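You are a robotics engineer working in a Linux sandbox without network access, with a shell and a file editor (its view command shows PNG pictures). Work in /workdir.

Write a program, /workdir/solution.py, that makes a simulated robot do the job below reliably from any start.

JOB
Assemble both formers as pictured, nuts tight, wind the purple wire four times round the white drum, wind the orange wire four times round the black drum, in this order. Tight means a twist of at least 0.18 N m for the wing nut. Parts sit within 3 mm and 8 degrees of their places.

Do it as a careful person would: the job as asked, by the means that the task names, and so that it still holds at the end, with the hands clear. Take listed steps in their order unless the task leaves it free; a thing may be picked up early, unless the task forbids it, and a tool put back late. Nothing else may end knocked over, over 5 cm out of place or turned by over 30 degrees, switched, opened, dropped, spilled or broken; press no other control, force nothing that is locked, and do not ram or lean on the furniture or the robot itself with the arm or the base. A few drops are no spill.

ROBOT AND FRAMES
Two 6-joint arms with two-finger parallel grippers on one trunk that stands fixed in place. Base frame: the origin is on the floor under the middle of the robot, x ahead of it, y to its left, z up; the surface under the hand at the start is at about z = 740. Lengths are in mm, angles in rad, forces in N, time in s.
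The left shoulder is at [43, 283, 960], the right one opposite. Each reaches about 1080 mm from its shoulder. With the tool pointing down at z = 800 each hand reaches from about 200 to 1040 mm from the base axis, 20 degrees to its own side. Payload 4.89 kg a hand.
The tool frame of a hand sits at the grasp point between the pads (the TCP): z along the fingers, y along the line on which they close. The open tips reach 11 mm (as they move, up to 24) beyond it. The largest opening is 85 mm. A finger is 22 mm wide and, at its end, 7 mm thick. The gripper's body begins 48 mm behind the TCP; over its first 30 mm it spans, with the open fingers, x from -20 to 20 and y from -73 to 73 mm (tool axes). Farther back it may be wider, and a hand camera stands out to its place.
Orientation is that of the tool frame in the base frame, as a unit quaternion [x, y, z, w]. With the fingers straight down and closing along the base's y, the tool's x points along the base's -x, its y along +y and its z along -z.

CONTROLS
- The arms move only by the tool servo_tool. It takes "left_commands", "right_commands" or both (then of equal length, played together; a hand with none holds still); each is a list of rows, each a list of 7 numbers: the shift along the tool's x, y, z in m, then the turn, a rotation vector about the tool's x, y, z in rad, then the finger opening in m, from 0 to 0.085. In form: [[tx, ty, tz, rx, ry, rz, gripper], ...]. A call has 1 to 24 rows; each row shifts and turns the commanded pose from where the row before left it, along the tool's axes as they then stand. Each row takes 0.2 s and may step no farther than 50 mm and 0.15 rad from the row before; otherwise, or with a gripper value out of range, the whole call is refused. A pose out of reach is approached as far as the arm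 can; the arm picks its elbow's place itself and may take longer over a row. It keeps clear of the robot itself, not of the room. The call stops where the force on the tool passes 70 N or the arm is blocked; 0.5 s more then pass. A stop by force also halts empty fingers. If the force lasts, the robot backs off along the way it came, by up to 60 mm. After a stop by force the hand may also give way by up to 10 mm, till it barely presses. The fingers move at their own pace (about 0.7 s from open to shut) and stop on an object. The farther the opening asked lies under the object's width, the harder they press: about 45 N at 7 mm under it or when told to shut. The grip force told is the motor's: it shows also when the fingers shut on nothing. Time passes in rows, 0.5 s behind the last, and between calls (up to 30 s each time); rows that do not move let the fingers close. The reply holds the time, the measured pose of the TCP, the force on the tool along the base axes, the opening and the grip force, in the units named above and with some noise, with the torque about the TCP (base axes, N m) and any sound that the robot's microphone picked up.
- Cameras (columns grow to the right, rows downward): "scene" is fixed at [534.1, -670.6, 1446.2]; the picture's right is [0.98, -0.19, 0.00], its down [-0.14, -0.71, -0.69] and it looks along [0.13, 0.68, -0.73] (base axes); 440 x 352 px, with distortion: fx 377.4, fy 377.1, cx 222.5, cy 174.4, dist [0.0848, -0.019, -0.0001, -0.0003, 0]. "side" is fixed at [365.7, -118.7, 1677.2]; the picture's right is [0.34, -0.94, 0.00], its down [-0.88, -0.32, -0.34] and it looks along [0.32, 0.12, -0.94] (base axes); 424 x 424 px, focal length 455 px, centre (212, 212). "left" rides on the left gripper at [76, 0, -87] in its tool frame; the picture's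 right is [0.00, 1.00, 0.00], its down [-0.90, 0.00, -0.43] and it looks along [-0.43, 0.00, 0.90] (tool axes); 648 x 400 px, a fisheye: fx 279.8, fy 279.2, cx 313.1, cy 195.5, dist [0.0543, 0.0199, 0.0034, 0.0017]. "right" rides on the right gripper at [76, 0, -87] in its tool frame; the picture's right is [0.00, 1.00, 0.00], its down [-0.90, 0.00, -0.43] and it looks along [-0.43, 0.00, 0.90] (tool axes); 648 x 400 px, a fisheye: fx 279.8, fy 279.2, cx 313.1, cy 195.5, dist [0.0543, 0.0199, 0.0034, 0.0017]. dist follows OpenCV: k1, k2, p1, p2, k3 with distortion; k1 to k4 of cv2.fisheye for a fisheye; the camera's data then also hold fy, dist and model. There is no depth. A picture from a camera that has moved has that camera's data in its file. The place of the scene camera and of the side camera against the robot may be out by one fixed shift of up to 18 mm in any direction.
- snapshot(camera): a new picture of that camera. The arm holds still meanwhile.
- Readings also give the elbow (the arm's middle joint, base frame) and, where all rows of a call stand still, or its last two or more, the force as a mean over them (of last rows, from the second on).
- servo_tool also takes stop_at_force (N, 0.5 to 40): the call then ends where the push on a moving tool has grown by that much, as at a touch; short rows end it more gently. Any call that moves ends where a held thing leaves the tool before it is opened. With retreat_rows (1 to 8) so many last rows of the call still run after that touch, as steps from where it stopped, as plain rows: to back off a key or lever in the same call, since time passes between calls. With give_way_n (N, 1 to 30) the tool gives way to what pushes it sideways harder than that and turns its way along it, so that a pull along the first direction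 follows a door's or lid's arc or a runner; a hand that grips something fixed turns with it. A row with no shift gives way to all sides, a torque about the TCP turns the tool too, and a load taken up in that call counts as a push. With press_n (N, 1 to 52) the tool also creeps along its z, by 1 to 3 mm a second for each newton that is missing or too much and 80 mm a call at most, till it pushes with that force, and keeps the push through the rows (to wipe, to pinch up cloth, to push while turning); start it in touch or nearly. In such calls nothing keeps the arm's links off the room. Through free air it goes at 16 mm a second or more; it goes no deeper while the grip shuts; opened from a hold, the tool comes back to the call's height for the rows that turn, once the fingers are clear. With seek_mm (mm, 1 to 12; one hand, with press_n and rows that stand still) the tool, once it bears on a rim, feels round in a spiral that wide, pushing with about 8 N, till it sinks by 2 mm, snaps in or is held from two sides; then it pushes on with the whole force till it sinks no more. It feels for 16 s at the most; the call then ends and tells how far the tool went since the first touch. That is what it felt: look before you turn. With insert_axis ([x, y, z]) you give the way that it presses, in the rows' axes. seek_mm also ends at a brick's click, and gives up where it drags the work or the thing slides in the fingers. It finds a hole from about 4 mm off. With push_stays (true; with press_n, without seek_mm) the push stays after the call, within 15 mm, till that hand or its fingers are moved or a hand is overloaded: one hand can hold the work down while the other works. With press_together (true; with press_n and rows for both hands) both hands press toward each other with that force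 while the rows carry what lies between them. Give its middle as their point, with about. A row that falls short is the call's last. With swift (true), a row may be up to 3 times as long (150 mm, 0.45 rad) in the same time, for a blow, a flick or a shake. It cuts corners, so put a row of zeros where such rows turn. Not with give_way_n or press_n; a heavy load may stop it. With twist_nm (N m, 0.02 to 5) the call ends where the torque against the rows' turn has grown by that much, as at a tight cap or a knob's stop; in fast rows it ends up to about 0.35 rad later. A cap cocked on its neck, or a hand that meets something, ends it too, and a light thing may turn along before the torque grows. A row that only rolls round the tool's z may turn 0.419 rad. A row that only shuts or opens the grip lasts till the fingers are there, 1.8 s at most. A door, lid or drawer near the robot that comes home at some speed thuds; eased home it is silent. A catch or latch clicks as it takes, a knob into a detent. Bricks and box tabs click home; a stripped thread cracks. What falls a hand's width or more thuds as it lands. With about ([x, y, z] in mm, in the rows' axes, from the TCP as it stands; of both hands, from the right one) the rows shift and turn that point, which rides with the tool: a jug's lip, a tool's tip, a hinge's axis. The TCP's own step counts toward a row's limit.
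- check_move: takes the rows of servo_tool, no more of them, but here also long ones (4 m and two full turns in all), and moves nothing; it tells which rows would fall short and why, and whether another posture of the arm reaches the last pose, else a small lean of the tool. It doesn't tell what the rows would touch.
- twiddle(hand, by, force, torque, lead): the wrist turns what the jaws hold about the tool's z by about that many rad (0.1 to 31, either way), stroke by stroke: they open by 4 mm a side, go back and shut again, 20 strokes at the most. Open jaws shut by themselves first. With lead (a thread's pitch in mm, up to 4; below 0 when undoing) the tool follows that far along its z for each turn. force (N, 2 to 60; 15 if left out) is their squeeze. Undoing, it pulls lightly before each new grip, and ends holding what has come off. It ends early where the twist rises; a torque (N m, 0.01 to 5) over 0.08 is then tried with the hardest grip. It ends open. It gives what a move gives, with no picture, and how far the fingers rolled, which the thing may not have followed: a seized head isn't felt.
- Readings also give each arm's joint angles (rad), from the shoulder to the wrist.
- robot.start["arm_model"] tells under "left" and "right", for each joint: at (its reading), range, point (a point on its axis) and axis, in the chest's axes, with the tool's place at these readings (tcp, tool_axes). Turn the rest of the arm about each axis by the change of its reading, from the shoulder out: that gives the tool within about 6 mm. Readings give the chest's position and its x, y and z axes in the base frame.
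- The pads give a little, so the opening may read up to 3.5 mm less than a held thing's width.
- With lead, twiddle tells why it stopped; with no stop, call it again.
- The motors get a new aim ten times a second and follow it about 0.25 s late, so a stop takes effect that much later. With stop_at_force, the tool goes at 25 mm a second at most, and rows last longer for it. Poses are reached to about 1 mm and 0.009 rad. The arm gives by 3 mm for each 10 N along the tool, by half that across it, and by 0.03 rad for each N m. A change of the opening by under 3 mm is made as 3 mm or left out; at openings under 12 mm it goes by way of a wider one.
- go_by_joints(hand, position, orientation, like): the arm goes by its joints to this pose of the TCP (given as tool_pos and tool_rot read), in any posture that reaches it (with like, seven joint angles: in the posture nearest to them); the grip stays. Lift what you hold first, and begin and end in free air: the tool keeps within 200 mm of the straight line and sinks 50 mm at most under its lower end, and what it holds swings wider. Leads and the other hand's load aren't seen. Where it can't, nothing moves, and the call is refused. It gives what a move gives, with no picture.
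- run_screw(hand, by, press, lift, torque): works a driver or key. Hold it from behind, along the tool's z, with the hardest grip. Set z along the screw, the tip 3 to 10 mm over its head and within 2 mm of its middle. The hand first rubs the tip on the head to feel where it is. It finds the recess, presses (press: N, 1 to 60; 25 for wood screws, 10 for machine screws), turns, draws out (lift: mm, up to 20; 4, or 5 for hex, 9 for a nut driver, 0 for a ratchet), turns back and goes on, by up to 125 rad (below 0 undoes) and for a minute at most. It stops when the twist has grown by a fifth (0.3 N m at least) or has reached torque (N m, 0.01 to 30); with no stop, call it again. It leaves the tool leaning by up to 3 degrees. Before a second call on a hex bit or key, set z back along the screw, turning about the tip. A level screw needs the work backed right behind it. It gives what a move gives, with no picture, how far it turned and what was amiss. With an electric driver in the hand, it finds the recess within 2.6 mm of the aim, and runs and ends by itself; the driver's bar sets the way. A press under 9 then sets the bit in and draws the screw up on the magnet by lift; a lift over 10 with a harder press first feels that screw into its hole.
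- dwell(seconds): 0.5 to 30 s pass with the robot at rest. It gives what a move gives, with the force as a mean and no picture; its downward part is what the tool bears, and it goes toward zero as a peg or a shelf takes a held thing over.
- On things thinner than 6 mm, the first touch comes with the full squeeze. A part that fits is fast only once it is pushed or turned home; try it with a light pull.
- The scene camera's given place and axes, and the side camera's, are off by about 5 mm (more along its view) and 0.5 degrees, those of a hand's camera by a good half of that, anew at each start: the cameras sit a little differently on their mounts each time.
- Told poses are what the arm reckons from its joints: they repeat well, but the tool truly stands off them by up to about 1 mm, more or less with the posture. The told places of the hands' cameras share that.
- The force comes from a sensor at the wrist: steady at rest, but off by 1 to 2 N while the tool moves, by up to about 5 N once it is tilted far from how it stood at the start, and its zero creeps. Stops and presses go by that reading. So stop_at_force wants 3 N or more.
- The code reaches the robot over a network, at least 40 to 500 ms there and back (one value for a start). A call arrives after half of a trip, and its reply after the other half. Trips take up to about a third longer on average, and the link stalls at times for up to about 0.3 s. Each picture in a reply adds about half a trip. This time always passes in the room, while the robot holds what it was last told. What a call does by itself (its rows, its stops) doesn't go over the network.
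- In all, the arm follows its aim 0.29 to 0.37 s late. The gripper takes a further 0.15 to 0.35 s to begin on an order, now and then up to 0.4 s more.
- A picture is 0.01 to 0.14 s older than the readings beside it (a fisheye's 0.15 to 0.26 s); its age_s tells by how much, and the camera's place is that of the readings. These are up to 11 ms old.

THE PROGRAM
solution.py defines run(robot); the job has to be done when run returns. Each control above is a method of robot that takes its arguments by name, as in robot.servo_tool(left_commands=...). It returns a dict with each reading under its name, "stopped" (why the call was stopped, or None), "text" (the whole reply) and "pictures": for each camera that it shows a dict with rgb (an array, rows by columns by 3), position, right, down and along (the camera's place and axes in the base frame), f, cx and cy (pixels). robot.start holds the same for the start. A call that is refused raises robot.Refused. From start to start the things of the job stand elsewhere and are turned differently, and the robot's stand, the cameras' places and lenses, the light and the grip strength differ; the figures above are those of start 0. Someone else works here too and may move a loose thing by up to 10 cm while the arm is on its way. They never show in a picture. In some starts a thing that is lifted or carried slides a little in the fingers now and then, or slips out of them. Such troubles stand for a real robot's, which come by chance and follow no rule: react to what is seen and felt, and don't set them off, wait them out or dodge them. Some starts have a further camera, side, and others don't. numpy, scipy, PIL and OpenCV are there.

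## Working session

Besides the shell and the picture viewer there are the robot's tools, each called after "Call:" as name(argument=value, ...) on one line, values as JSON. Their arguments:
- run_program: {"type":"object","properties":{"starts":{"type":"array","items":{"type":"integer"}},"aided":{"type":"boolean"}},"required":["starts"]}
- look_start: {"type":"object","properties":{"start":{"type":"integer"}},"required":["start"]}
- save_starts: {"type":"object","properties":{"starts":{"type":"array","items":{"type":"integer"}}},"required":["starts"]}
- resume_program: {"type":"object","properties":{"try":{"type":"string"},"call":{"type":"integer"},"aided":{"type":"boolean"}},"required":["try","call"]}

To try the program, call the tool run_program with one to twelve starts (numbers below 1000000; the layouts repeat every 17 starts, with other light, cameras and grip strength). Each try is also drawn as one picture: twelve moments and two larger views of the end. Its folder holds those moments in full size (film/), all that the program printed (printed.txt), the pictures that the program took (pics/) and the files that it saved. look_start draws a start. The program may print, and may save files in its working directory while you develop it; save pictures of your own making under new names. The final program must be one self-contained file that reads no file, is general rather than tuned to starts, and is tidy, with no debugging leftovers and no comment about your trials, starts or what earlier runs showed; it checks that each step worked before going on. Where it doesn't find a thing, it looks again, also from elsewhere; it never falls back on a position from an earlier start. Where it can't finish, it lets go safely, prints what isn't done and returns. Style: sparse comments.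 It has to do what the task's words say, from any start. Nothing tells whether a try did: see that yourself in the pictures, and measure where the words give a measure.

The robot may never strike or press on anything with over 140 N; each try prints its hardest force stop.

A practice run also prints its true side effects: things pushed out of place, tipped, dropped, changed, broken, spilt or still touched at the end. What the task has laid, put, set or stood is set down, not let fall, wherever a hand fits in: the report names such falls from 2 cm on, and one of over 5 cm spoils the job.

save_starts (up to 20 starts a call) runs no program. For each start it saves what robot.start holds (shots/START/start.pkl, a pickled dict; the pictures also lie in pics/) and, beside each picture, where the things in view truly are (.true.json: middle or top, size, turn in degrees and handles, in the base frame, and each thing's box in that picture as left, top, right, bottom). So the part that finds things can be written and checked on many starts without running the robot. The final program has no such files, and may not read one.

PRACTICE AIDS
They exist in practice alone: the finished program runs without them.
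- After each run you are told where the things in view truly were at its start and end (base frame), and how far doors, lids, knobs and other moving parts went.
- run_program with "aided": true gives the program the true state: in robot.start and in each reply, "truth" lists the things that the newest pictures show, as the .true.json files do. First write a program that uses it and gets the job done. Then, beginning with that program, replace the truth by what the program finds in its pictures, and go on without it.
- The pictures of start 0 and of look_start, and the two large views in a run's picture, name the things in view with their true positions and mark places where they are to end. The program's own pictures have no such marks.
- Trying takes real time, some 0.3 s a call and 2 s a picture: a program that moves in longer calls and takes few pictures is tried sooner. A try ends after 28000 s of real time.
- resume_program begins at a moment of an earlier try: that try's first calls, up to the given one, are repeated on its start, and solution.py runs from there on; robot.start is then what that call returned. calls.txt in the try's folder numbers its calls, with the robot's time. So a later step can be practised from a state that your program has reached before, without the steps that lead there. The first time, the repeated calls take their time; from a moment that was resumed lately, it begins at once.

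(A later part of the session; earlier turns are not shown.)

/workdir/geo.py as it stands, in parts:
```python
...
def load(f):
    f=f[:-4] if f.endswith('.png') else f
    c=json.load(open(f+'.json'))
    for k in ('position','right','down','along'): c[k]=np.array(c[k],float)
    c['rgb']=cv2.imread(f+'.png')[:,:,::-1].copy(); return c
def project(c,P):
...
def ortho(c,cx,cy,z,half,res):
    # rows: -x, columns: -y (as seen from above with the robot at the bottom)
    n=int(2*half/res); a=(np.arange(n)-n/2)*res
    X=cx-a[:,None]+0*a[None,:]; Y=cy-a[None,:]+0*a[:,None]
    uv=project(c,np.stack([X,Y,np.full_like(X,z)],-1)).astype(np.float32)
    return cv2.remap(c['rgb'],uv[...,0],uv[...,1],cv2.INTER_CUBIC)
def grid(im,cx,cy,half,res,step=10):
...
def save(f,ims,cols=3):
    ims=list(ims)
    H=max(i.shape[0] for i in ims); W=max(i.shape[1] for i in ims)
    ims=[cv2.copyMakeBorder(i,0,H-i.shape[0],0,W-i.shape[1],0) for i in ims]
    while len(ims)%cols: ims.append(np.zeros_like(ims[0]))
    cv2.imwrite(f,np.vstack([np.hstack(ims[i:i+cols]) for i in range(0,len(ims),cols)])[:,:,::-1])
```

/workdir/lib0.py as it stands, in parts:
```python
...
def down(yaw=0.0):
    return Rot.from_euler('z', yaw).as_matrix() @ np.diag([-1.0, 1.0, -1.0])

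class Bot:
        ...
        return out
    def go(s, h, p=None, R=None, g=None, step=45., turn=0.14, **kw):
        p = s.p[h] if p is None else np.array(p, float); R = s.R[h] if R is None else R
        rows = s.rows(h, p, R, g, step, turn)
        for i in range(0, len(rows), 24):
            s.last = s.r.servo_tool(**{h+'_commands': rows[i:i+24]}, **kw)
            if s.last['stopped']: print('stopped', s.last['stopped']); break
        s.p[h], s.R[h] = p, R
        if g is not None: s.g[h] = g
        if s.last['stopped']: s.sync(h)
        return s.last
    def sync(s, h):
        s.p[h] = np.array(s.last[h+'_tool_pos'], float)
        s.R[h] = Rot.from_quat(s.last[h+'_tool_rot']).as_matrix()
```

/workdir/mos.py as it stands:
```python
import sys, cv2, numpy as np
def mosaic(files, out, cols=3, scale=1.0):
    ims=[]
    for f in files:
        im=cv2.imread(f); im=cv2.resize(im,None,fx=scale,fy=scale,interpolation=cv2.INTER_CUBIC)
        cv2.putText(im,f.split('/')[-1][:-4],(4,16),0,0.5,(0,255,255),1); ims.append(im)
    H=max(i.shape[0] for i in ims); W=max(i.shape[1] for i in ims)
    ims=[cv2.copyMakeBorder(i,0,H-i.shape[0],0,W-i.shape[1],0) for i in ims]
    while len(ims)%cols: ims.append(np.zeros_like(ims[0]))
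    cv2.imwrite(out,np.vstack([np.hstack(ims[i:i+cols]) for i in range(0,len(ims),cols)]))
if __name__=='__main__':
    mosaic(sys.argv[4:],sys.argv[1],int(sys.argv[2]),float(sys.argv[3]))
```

```bash
cd /workdir; grep -v ^stopped runs/004_start0/printed.txt | cut -c1-110 | head -12; F=($(ls runs/004_start0/pics/*.png | grep -v 000_)); python3 mos.py v/a.png 3 1 ${F[@]}
```

```text
touch 85 t 12.4 wall 13 [610.0, 20.3, 750.9] [-0.2, 0.4, 0.2] 85.2 0.1 stopped in row 16 (left hand): the forc
dwell t 13.5 wall 15 [610.0, 20.3, 750.9] [0.0, 0.6, -0.2] 85.2 0.1 None
touch 60 t 21.2 wall 24 [610.5, 20.2, 758.9] [0.5, 0.2, 0.4] 60.5 0.1 stopped in row 11 (left hand): the force
dwell t 22.4 wall 26 [610.5, 20.2, 758.9] [0.7, 0.3, -0.2] 60.5 0.3 None
touch 40 t 29.5 wall 35 [610.0, 19.4, 762.5] [0.1, 0.7, 0.5] 40.3 0.0 stopped in row 7 (left hand): the force 
dwell t 30.7 wall 37 [610.0, 19.4, 762.6] [0.1, 0.7, 0.0] 40.3 0.1 None
touch 20 t 37.4 wall 47 [610.4, 20.3, 764.2] [0.3, 0.8, 0.3] 20.4 0.0 stopped in row 6 (left hand): the force 
dwell t 38.7 wall 49 [610.3, 20.3, 764.2] [0.2, 0.9, -0.1] 20.4 0.1 None
touch 0 t 45.4 wall 58 [609.6, 19.7, 763.9] [0.8, 0.3, 0.5] 0.0 32.9 stopped in row 7 (left hand): the force o
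dwell t 46.5 wall 60 [609.6, 19.7, 763.9] [0.7, 0.2, 0.2] 0.0 32.4 None
down t 52.0 wall 69 [570.4, 49.8, 765.5] [0.6, 0.4, 0.5] 19.9 0.1 None
closed t 53.8 wall 77 [570.5, 50.7, 764.7] [0.5, 0.5, 0.6] 0.0 44.8 None
```

View /workdir/v/a.png

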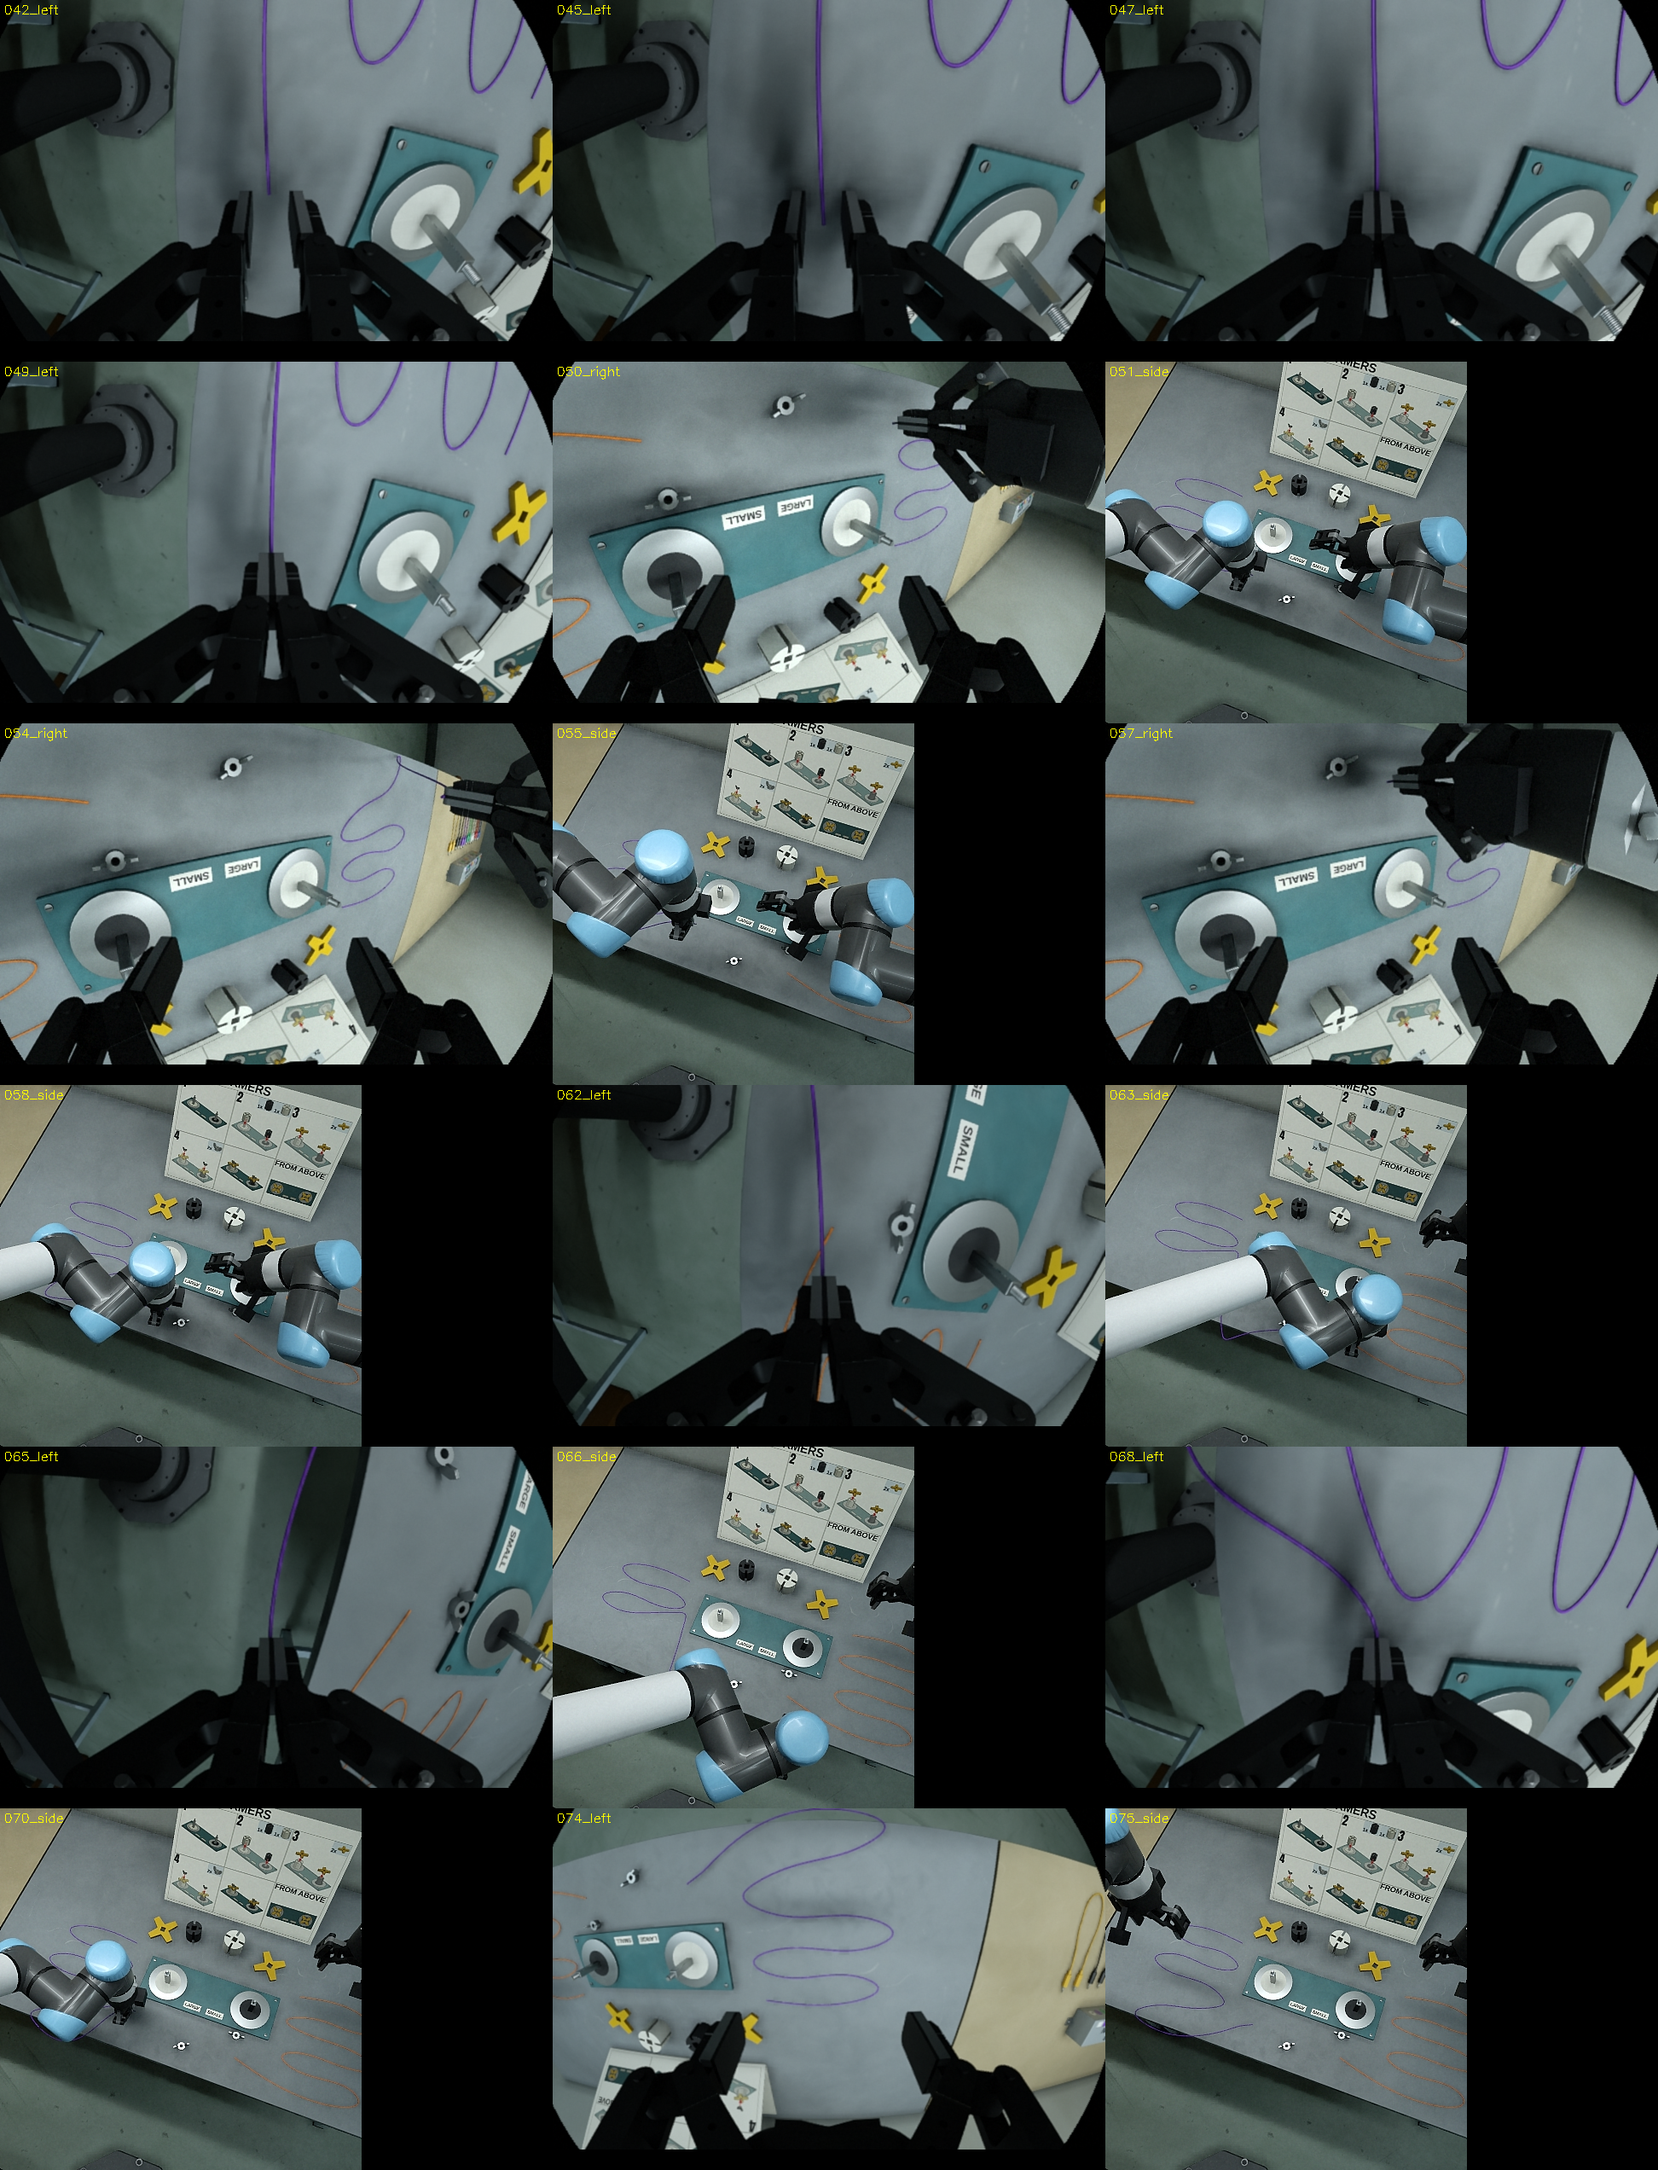

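```bash
cd /workdir; cat >> geo.py <<'EOF'
def vertical(c,P,half,z0,z1,res):
    # picture of the vertical plane through P that faces the camera
    d=np.array(P[:2],float)-c['position'][:2]; d/=np.linalg.norm(d); s=np.array([d[1],-d[0]])
    a=np.arange(-half,half,res); z=np.arange(z1,z0,-res)
    Q=np.zeros((len(z),len(a),3)); Q[...,0]=P[0]+s[0]*a[None]; Q[...,1]=P[1]+s[1]*a[None]; Q[...,2]=z[:,None]
    uv=project(c,Q).astype(np.float32); im=cv2.remap(c['rgb'],uv[...,0],uv[...,1],cv2.INTER_CUBIC)
    for zz in range(int(z0),int(z1),5):
        r=int((z1-zz)/res); cv2.line(im,(0,r),(10,r),(255,0,0),1); cv2.putText(im,'%d'%zz,(11,r+4),0,0.35,(255,0,0),1)
        for aa in range(-int(half//5*5),int(half),5): cv2.circle(im,(int((aa+half)/res),r),1,(255,0,0),-1)
    return im
EOF
python3 -c "
from geo import *
R='runs/003_start0/pics/'
ims=[]
for n in ['007_left','010_left','013_left','042_left']:
    ims.append(grid(ortho(load(R+n),705,35,752,70,.3),705,35,70,.3))
save('v/a.png',ims,4)
ims=[vertical(load(R+n),P,30,735,835,.125) for n,P in [('010_left',(705,37)),('007_left',(705,37)),('048_right',(707,-187)),('048_right',(707,33))]]
save('v/b.png',ims,4)
"
```

```text
(no output)
```

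View /workdir/v/a.png

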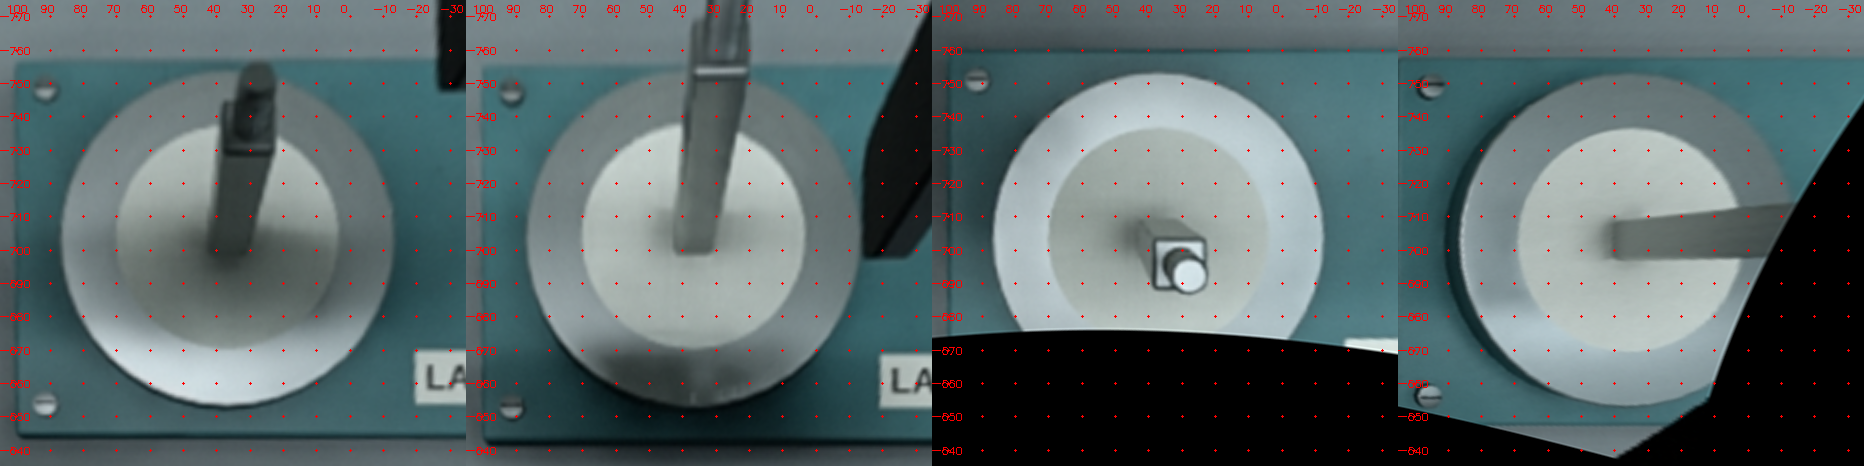

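View /workdir/v/b.png

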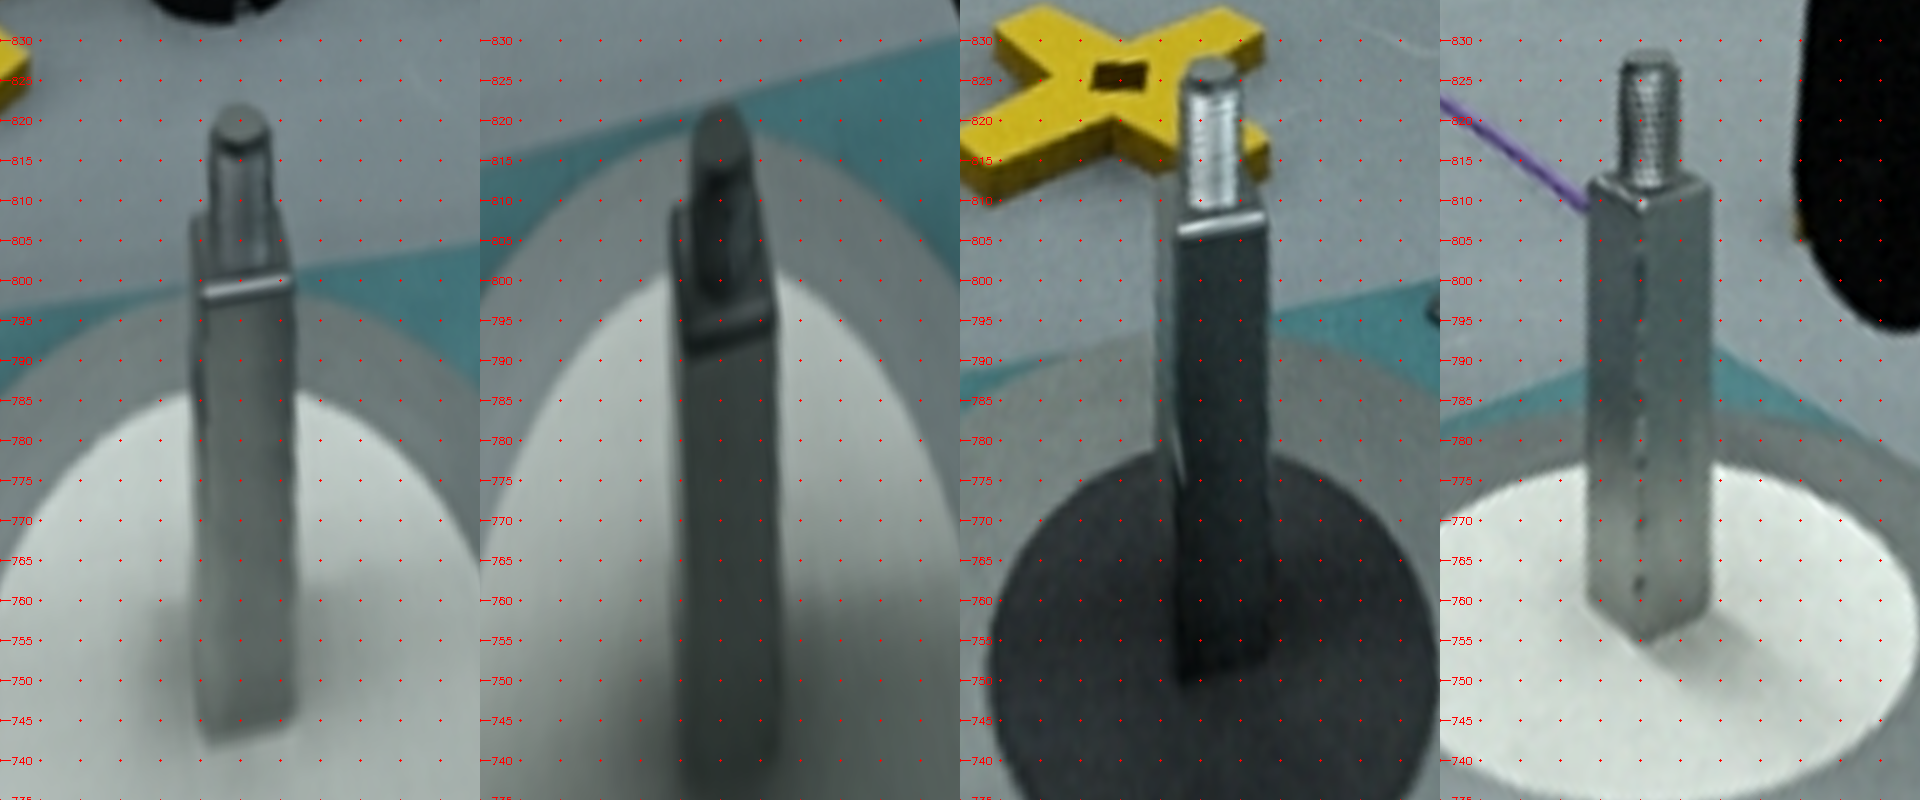

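```bash
cd /workdir; cat lib0.py > solution.py; cat >> solution.py <<'EOF'

def run(robot):
    import time
    b = Bot(robot); t0=time.time()
    def snap(*hs):
        for h in hs: robot.snapshot(camera=h)
    def rep(n, h='left'):
        r=b.last; print(n, 't',r['time_s'], 'wall %.0f'%(time.time()-t0), r[h+'_tool_pos'], 'yaw %.1f'%np.degrees(np.arctan2(*(Rot.from_quat(r[h+'_tool_rot']).as_matrix()[:2,1]*[-1,1]))), r[h+'_force'], r[h+'_ft_torque'], r[h+'_finger_gap'], r[h+'_finger_force'], r['stopped'], [l for l in r['text'].split('\n') if not l.startswith(('left_','right_','chest','time_s','left joints','right joints','stopped'))])
    def hold(h,g,n=1,**kw):
        b.last=robot.servo_tool(**{h+'_commands':[[0,0,0,0,0,0,g/1000]]*n},**kw); b.g[h]=g
    h='left'; P=np.array([704,35.]); d=np.radians
    b.go('right',[600,-400,1050])
    b.go(h,[861,-91,900],down(d(-11)),g=75); b.go(h,[861,-91,783]); hold(h,0); rep('grip'); snap(h)
    b.go(h,[861,-91,890]); snap(h); b.go(h,[*P,890],down(0)); b.go(h,[*P,868]); snap(h)
    b.go(h,[*P,790],step=4,stop_at_force=5); rep('down'); snap(h)
    if b.p[h][2]>805:
        hold(h,0,3,press_n=10,seek_mm=4); b.sync(h); rep('seek')
        if b.p[h][2]>805:
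            hold(h,0,3,press_n=10,seek_mm=4); b.sync(h); rep('seek')
    hold(h,75); b.go(h,[*P,890]); snap(h)
    b.go(h,[843,103,890],down(d(2)),g=70); b.go(h,[843,103,762]); hold(h,0); rep('grip'); snap(h)
    b.go(h,[843,103,890]); snap(h); b.go(h,[*P,890],down(0)); b.go(h,[*P,850]); snap(h)
    b.go(h,[*P,810],step=4,stop_at_force=5); rep('down'); snap(h)
    if b.p[h][2]>824:
        hold(h,0,3,press_n=10,seek_mm=4); b.sync(h); rep('seek')
    hold(h,70); b.go(h,[*P,890]); snap(h)
    b.go(h,[558,-55,890],down(d(-58)),g=35); b.go(h,[558,-55,766]); snap(h); hold(h,0); rep('grip'); snap(h)
    b.go(h,[558,-55,890]); snap(h); b.go(h,[*P,890],down(0)); b.go(h,[*P,855]); snap(h)
    b.go(h,[*P,830],step=2,stop_at_force=4); rep('down'); snap(h,'side')
    print(robot.snapshot(camera=h)['truth'])
EOF
```

```text
(no output)
```

Call:
run_program(starts=[0], aided=true)

```text
start 0: the program ran to its end; ended at 55 s after 43 calls; force stops 0; side effects: none; picture: runs/005_start0/film.png
truly, at the start (base frame, mm): white drum middle [861.0, -91.0, 762.0], turned 79.0 degrees; keeper star middle [843.0, 103.0, 744.0], turned -88.0 degrees; black drum middle [856.0, 19.0, 762.0], turned -75.0 degrees; keeper star middle [838.0, -199.0, 744.0], turned 164.0 degrees; wing nut middle [629.0, -172.0, 750.0], turned 90.0 degrees; wing nut middle [558.0, -55.0, 750.0], turned 122.0 degrees; purple wire middle [659.0, 235.0, 741.0]; orange wire middle [662.0, -383.0, 741.0]
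truly, at the end (base frame, mm): white drum middle [861.0, -91.0, 762.0], turned 79.0 degrees; keeper star middle [843.0, 103.0, 744.0], turned -88.0 degrees; black drum middle [856.0, 19.0, 762.0], turned -75.0 degrees; keeper star middle [838.0, -199.0, 744.0], turned 164.0 degrees; wing nut middle [629.0, -172.0, 750.0], turned 90.0 degrees; wing nut middle [558.0, -55.0, 750.0], turned 122.0 degrees; purple wire middle [659.0, 235.0, 741.0]; orange wire middle [662.0, -383.0, 741.0]; former leaflet middle [1032.0, -75.0, 873.0], turned -90.0 degrees
grip t 8.0 wall 9 [827.5, -55.2, 805.3] yaw -9.6 [0.8, 0.0, -0.3] [0.0, 0.11, 0.0] 0.0 33.8 None []
down t 18.1 wall 26 [668.2, 67.7, 811.1] yaw 1.1 [0.2, 0.1, 0.2] [-0.03, 0.0, 0.01] 0.0 34.1 None []
grip t 27.4 wall 38 [805.4, 138.4, 783.4] yaw 3.3 [0.6, -0.6, 0.1] [0.09, 0.09, 0.0] 0.0 35.2 None []
down t 35.3 wall 52 [668.0, 67.2, 831.0] yaw 1.1 [-0.5, 0.0, 0.3] [0.01, -0.08, 0.03] 0.0 35.0 None []
grip t 44.7 wall 69 [524.3, -26.5, 786.6] yaw -56.8 [0.8, 0.0, 0.2] [0.0, 0.09, 0.02] 0.0 31.9 None []
down t 54.1 wall 87 [668.5, 67.9, 851.3] yaw 1.3 [-0.5, 0.7, 0.4] [-0.1, -0.07, 0.01] 0.0 32.8 None []
[{'name': 'white drum', 'centre': [861.0, -91.0, 762.0], 'size': [54.0, 54.0, 45.0], 'yaw': 79.0, 'tilt': 0, 'foot_top_z': [740.0, 785.0]}, {'name': 'keeper star', 'centre': [843.0, 103.0, 744.0], 'size': [69.0, 69.0, 9.0], 'yaw': -88.0, 'tilt': 0, 'foot_top_z': [740.0, 749.0]}, {'name': 'black drum', 'centre': [856.0, 19.0, 762.0], 'size': [42.0, 42.0, 45.0], 'yaw': -75.0, 'tilt': 0, 'foot_top_z': [740.0, 785.0]}, {'name': 'keeper star', 'centre': [838.0, -199.0, 744.0], 'size': [69.0, 69.0, 9.0], 'yaw': 164.0, 'tilt': 0, 'foot_top_z': [740.0, 749.0]}, {'name': 'wing nut', 'centre': [629.0, -172.0, 750.0], 'size': [40.0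, 18.0, 20.0], 'yaw': 90.0, 'tilt': 0, 'foot_top_z': [740.0, 760.0]}, {'name': 'wing nut', 'centre': [558.0, -55.0, 750.0], 'size': [40.0, 18.0, 20.0], 'yaw': 122.0, 'tilt': 0, 'foot_top_z': [740.0, 760.0]}, {'name': 'purple wire', 'centre': [659.0, 235.0, 741.0], 'corners': [[783.0, 155.0, 741.0], [770.0, 340.0, 741.0], [566.0, 346.0, 741.0], [573.0, 35.0, 741.0]], 'top_z': 741.0}, {'name': 'orange wire', 'centre': [662.0, -383.0, 741.0], 'corners': [[784.0, -295.0, 741.0], [577.0, -185.0, 741.0], [564.0, -479.0, 741.0], [761.0, -493.0, 741.0]], 'top_z': 741.0}, {'name': 'former leaflet', 'centre': [1032.0, -75.0, 873.0], 'size': [420.0, 193.0, 265.0], 'yaw': -90.0, 'tilt': 0, 'foot_top_z': [740.0, 1005.0]}]
```

```bash
cd /workdir; cat runs/005_start0/calls.txt | head; python3 - <<'EOF'
s=open('lib0.py').read()
s=s.replace("""        if s.last['stopped']: s.sync(h)
""","""        off = np.linalg.norm(np.array(s.last[h+'_tool_pos'])-p)
        if s.last['stopped']: s.sync(h)
        elif off > 4:
            print('OFF', p, s.last['text']); s.sync(h)
            if again: return s.go(h, p, R, g, step, turn, again-1, **kw)
""").replace("turn=0.14, **kw","turn=0.14, again=2, **kw")
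open('lib0.py','w').write(s)
t=open('solution.py').read()
open('solution.py','w').write(s+t[t.index('\ndef run('):])
EOF
```

```text
1 1.6 s servo_tool
2 4.6 s servo_tool
3 6.1 s servo_tool
4 8.0 s servo_tool
5 8.2 s snapshot
6 9.7 s servo_tool
7 9.9 s snapshot
8 11.9 s servo_tool
9 13.0 s servo_tool
10 13.1 s snapshot
```

Call:
run_program(starts=[0], aided=true)

```text
start 0: the program ran to its end; ended at 112 s after 53 calls; force stops 0; side effects: none; picture: runs/006_start0/film.png
truly, at the start (base frame, mm): white drum middle [861.0, -91.0, 762.0], turned 79.0 degrees; keeper star middle [843.0, 103.0, 744.0], turned -88.0 degrees; black drum middle [856.0, 19.0, 762.0], turned -75.0 degrees; keeper star middle [838.0, -199.0, 744.0], turned 164.0 degrees; wing nut middle [629.0, -172.0, 750.0], turned 90.0 degrees; wing nut middle [558.0, -55.0, 750.0], turned 122.0 degrees; purple wire middle [659.0, 235.0, 741.0]; orange wire middle [662.0, -383.0, 741.0]
truly, at the end (base frame, mm): white drum middle [861.0, -91.0, 762.0], turned 79.0 degrees; keeper star middle [703.0, 34.0, 759.0], turned -91.0 degrees; black drum middle [856.0, 19.0, 762.0], turned -75.0 degrees; keeper star middle [838.0, -199.0, 744.0], turned 164.0 degrees; wing nut middle [629.0, -172.0, 750.0], turned 90.0 degrees; wing nut middle [548.0, -148.0, 750.0], turned 18.0 degrees; purple wire middle [659.0, 235.0, 741.0]; orange wire middle [662.0, -383.0, 741.0]; former leaflet middle [1032.0, -75.0, 873.0], turned -90.0 degrees
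manded pose now lies on the row's line, as far along as the tool got
down t 74.0 wall 108 [703.6, 35.1, 827.7] yaw 0.1 [-0.8, -0.2, -0.9] [-0.04, 0.08, 0.0] 48.5 43.0 stopped in row 8 (left hand): the force on the tool changed by as much as was asked; the commanded pose now lies on the row's line, as far along as the tool got []
seek t 94.5 wall 146 [703.9, 34.3, 776.4] yaw -0.6 [-1.0, 0.4, 0.7] [-0.07, 0.11, 0.04] 48.5 43.6 stopped in row 3 (left hand): it sank and bears again, or is held from two sides; the commanded pose is now the measured one ['the left tool went since the first touch: [0.0, -0.8, 0.1]']
grip t 103.6 wall 161 [557.9, -54.6, 766.1] yaw -57.9 [0.1, 0.5, 1.0] [-0.09, 0.01, 0.01] 0.0 36.1 None []
stopped stopped in row 8 (left hand): the force on the tool changed by as much as was asked; the commanded pose now lies on the row's line, as far along as the tool got
down t 111.6 wall 176 [704.6, 35.2, 846.3] yaw -0.1 [0.2, 0.9, 1.3] [-0.13, 0.03, 0.03] 0.0 36.5 stopped in row 8 (left hand): the force on the tool changed by as much as was asked; the commanded pose now lies on the row's line, as far along as the tool got []
[{'name': 'white drum', 'centre': [861.0, -91.0, 762.0], 'size': [54.0, 54.0, 45.0], 'yaw': 79.0, 'tilt': 0, 'foot_top_z': [740.0, 785.0]}, {'name': 'keeper star', 'centre': [703.0, 34.0, 759.0], 'size': [69.0, 69.0, 9.0], 'yaw': -91.0, 'tilt': 0, 'foot_top_z': [754.0, 763.0]}, {'name': 'black drum', 'centre': [856.0, 19.0, 762.0], 'size': [42.0, 42.0, 45.0], 'yaw': -75.0, 'tilt': 0, 'foot_top_z': [740.0, 785.0]}, {'name': 'keeper star', 'centre': [838.0, -199.0, 744.0], 'size': [69.0, 69.0, 9.0], 'yaw': 164.0, 'tilt': 0, 'foot_top_z': [740.0, 749.0]}, {'name': 'wing nut', 'centre': [629.0, -172.0, 750.0], 'size': [40.0, 18.0, 20.0], 'yaw':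 90.0, 'tilt': 0, 'foot_top_z': [740.0, 760.0]}, {'name': 'wing nut', 'centre': [548.0, -148.0, 750.0], 'size': [40.0, 18.0, 20.0], 'yaw': 18.0, 'tilt': 0, 'foot_top_z': [740.0, 760.0]}, {'name': 'purple wire', 'centre': [659.0, 235.0, 741.0], 'corners': [[783.0, 155.0, 741.0], [770.0, 340.0, 741.0], [566.0, 346.0, 741.0], [573.0, 35.0, 741.0]], 'top_z': 741.0}, {'name': 'orange wire', 'centre': [662.0, -383.0, 741.0], 'corners': [[784.0, -295.0, 741.0], [577.0, -185.0, 741.0], [564.0, -479.0, 741.0], [761.0, -493.0, 741.0]], 'top_z': 741.0}, {'name': 'former leaflet', 'centre': [1032.0, -75.0, 873.0], 'size': [420.0, 193.0, 265.0], 'yaw': -90.0, 'tilt': 0, 'foot_top_z': [740.0, 1005.0]}]
```

```bash
cd /workdir; cut -c1-330 runs/006_start0/printed.txt | grep -v -E '^(right_|chest|left_(el|j|ft|fin))' | head -60;  F=($(ls runs/006_start0/pics/*.png | grep -v 000_)); python3 mos.py v/a.png 4 .75 ${F[@]}
```

```text
OFF [861. -91. 900.] time_s: 4.7
left_tool_pos: [827.1, -55.4, 922.2]
left_tool_rot: [0.085, 0.996, 0.001, 0.004]
left_force: [0.5, 0.3, 0.1]
left hand out of reach, approached as far as the arm can: row 10 (row 10: joint 3 at its end (1 is at the shoulder); short by 12.0 mm and 0.0 rad)
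left joints allow a turn about the tool's z of: [3.142, -2.793]
OFF [861. -91. 900.] time_s: 5.7
left_tool_pos: [828.0, -55.2, 921.1]
left_tool_rot: [0.085, 0.996, 0.0, 0.004]
left_force: [-0.2, 0.3, -0.3]
left hand out of reach, approached as far as the arm can: row 1 (row 1: joint 3 at its end (1 is at the shoulder); short by 25.0 mm and 0.017 rad)
left joints allow a turn about the tool's z of: [3.142, -2.793]
OFF [861. -91. 900.] time_s: 6.8
left_tool_pos: [827.9, -57.1, 919.6]
left_tool_rot: [0.085, 0.996, 0.0, 0.004]
left_force: [0.5, 0.1, 0.1]
left hand out of reach, approached as far as the arm can: row 1 (row 1: joint 3 at its end (1 is at the shoulder); short by 25.0 mm and 0.017 rad)
left joints allow a turn about the tool's z of: [3.142, -2.793]
OFF [861. -91. 783.] time_s: 8.1
left_tool_pos: [834.7, -64.0, 885.4]
left_tool_rot: [0.085, 0.996, -0.005, 0.008]
left_force: [0.3, 0.2, 0.4]
left hand out of reach, approached as far as the arm can: row 2 (row 2: joint 3 at its end (1 is at the shoulder); short by 36.0 mm and 0.0 rad)
left joints allow a turn about the tool's z of: [3.142, -2.793]
OFF [861. -91. 783.] time_s: 9.1
left_tool_pos: [837.0, -67.2, 872.1]
left_tool_rot: [0.085, 0.996, -0.005, 0.009]
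left_force: [0.1, 0.3, 0.1]
left hand out of reach, approached as far as the arm can: row 1 (row 1: joint 3 at its end (1 is at the shoulder); short by 23.0 mm and 0.0 rad)
left joints allow a turn about the tool's z of: [3.142, -2.793]
OFF [861. -91. 783.] time_s: 10.2
left_tool_pos: [838.8, -69.4, 860.6]
left_tool_rot: [0.085, 0.996, -0.006, 0.009]
left_force: [-0.2, 0.3, -0.2]
left hand out of reach, approached as far as the arm can: row 1 (row 1: joint 3 at its end (1 is at the shoulder); short by 20.0 mm and 0.0 rad)
left joints allow a turn about the tool's z of: [3.142, -2.793]
grip t 12.3 wall 15 [838.7, -69.3, 860.5] yaw -9.8 [0.1, 0.1, -0.2] [-0.01, 0.01, 0.01] 0.0 35.9 None []
OFF [861. -91. 890.] time_s: 13.6
left_tool_pos: [839.5, -69.4, 862.6]
left_tool_rot: [0.085, 0.996, -0.006, 0.011]
left_force: [0.6, 0.3, -0.5]
left hand out of reach, approached as far as the arm can: row 1 (row 1: joint 3 at its end (1 is at the shoulder); short by 41.0 mm and 0.0 rad)
left joints allow a turn about the tool's z of: [3.142, -2.793]
OFF [861. -91. 890.] time_s: 14.7
left_tool_pos: [839.0, -70.6, 863.3]
left_tool_rot: [0.085, 0.996, -0.007, 0.012]
left_force: [0.4, -0.2, -0.6]
left hand out of reach, approached as far as the arm can: row 1 (row 1: joint 3 at its end (1 is at the shoulder); short by 39.0 mm and 0.0 rad)
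left joints allow a turn about the tool's z of: [3.142, -2.793]
OFF [861. -91. 890.] time_s: 15.8
left_tool_pos: [839.7, -71.6, 865.5]
left_tool_rot: [0.085, 0.996, -0.006, 0.015]
left_force: [0.9, 0.4, -0.9]
left hand out of reach, approached as far as the arm can: row 1 (row 1: joint 3 at its end (1 is at the shoulder); short by 39.0 mm and 0.017 rad)
left joints allow a turn about the tool's z of: [3.142, -2.793]
stopped stopped in row 8 (left hand): the force on the tool changed by as much as was asked; the commanded pose now lies on the row's line, as far along as the tool got
down t 21.7 wall 32 [704.2, 35.7, 846.2] yaw -0.2 [-0.5, 0.9, 1.3] [-0.12, -0.08, 0.03] 0.0 35.3 stopped in row 8 (left hand): the force on the tool changed by as much as was asked; the commanded pose now lies on the row's line, as far along as the tool got []
seek t 39.4 wall 56 [701.3, 37.3, 846.1] yaw -0.3 [-2.5, -3.0, 9.0] [-0.14, 0.05, 0.0] 0.0 35.6 None ['the left tool went since the first touch: [-3.1, 1.6, 0.0]']
seek t 56.5 wall 76 [697.8, 39.6, 846.0] yaw -0.5 [-1.5, -3.4, 7.0] [-0.14, 0.06, -0.02] 0.0 35.0 None ['the left tool went since the first touch: [-3.3, 2.4, 0.0]']
OFF [704.  35. 890.] time_s: 59.9
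```

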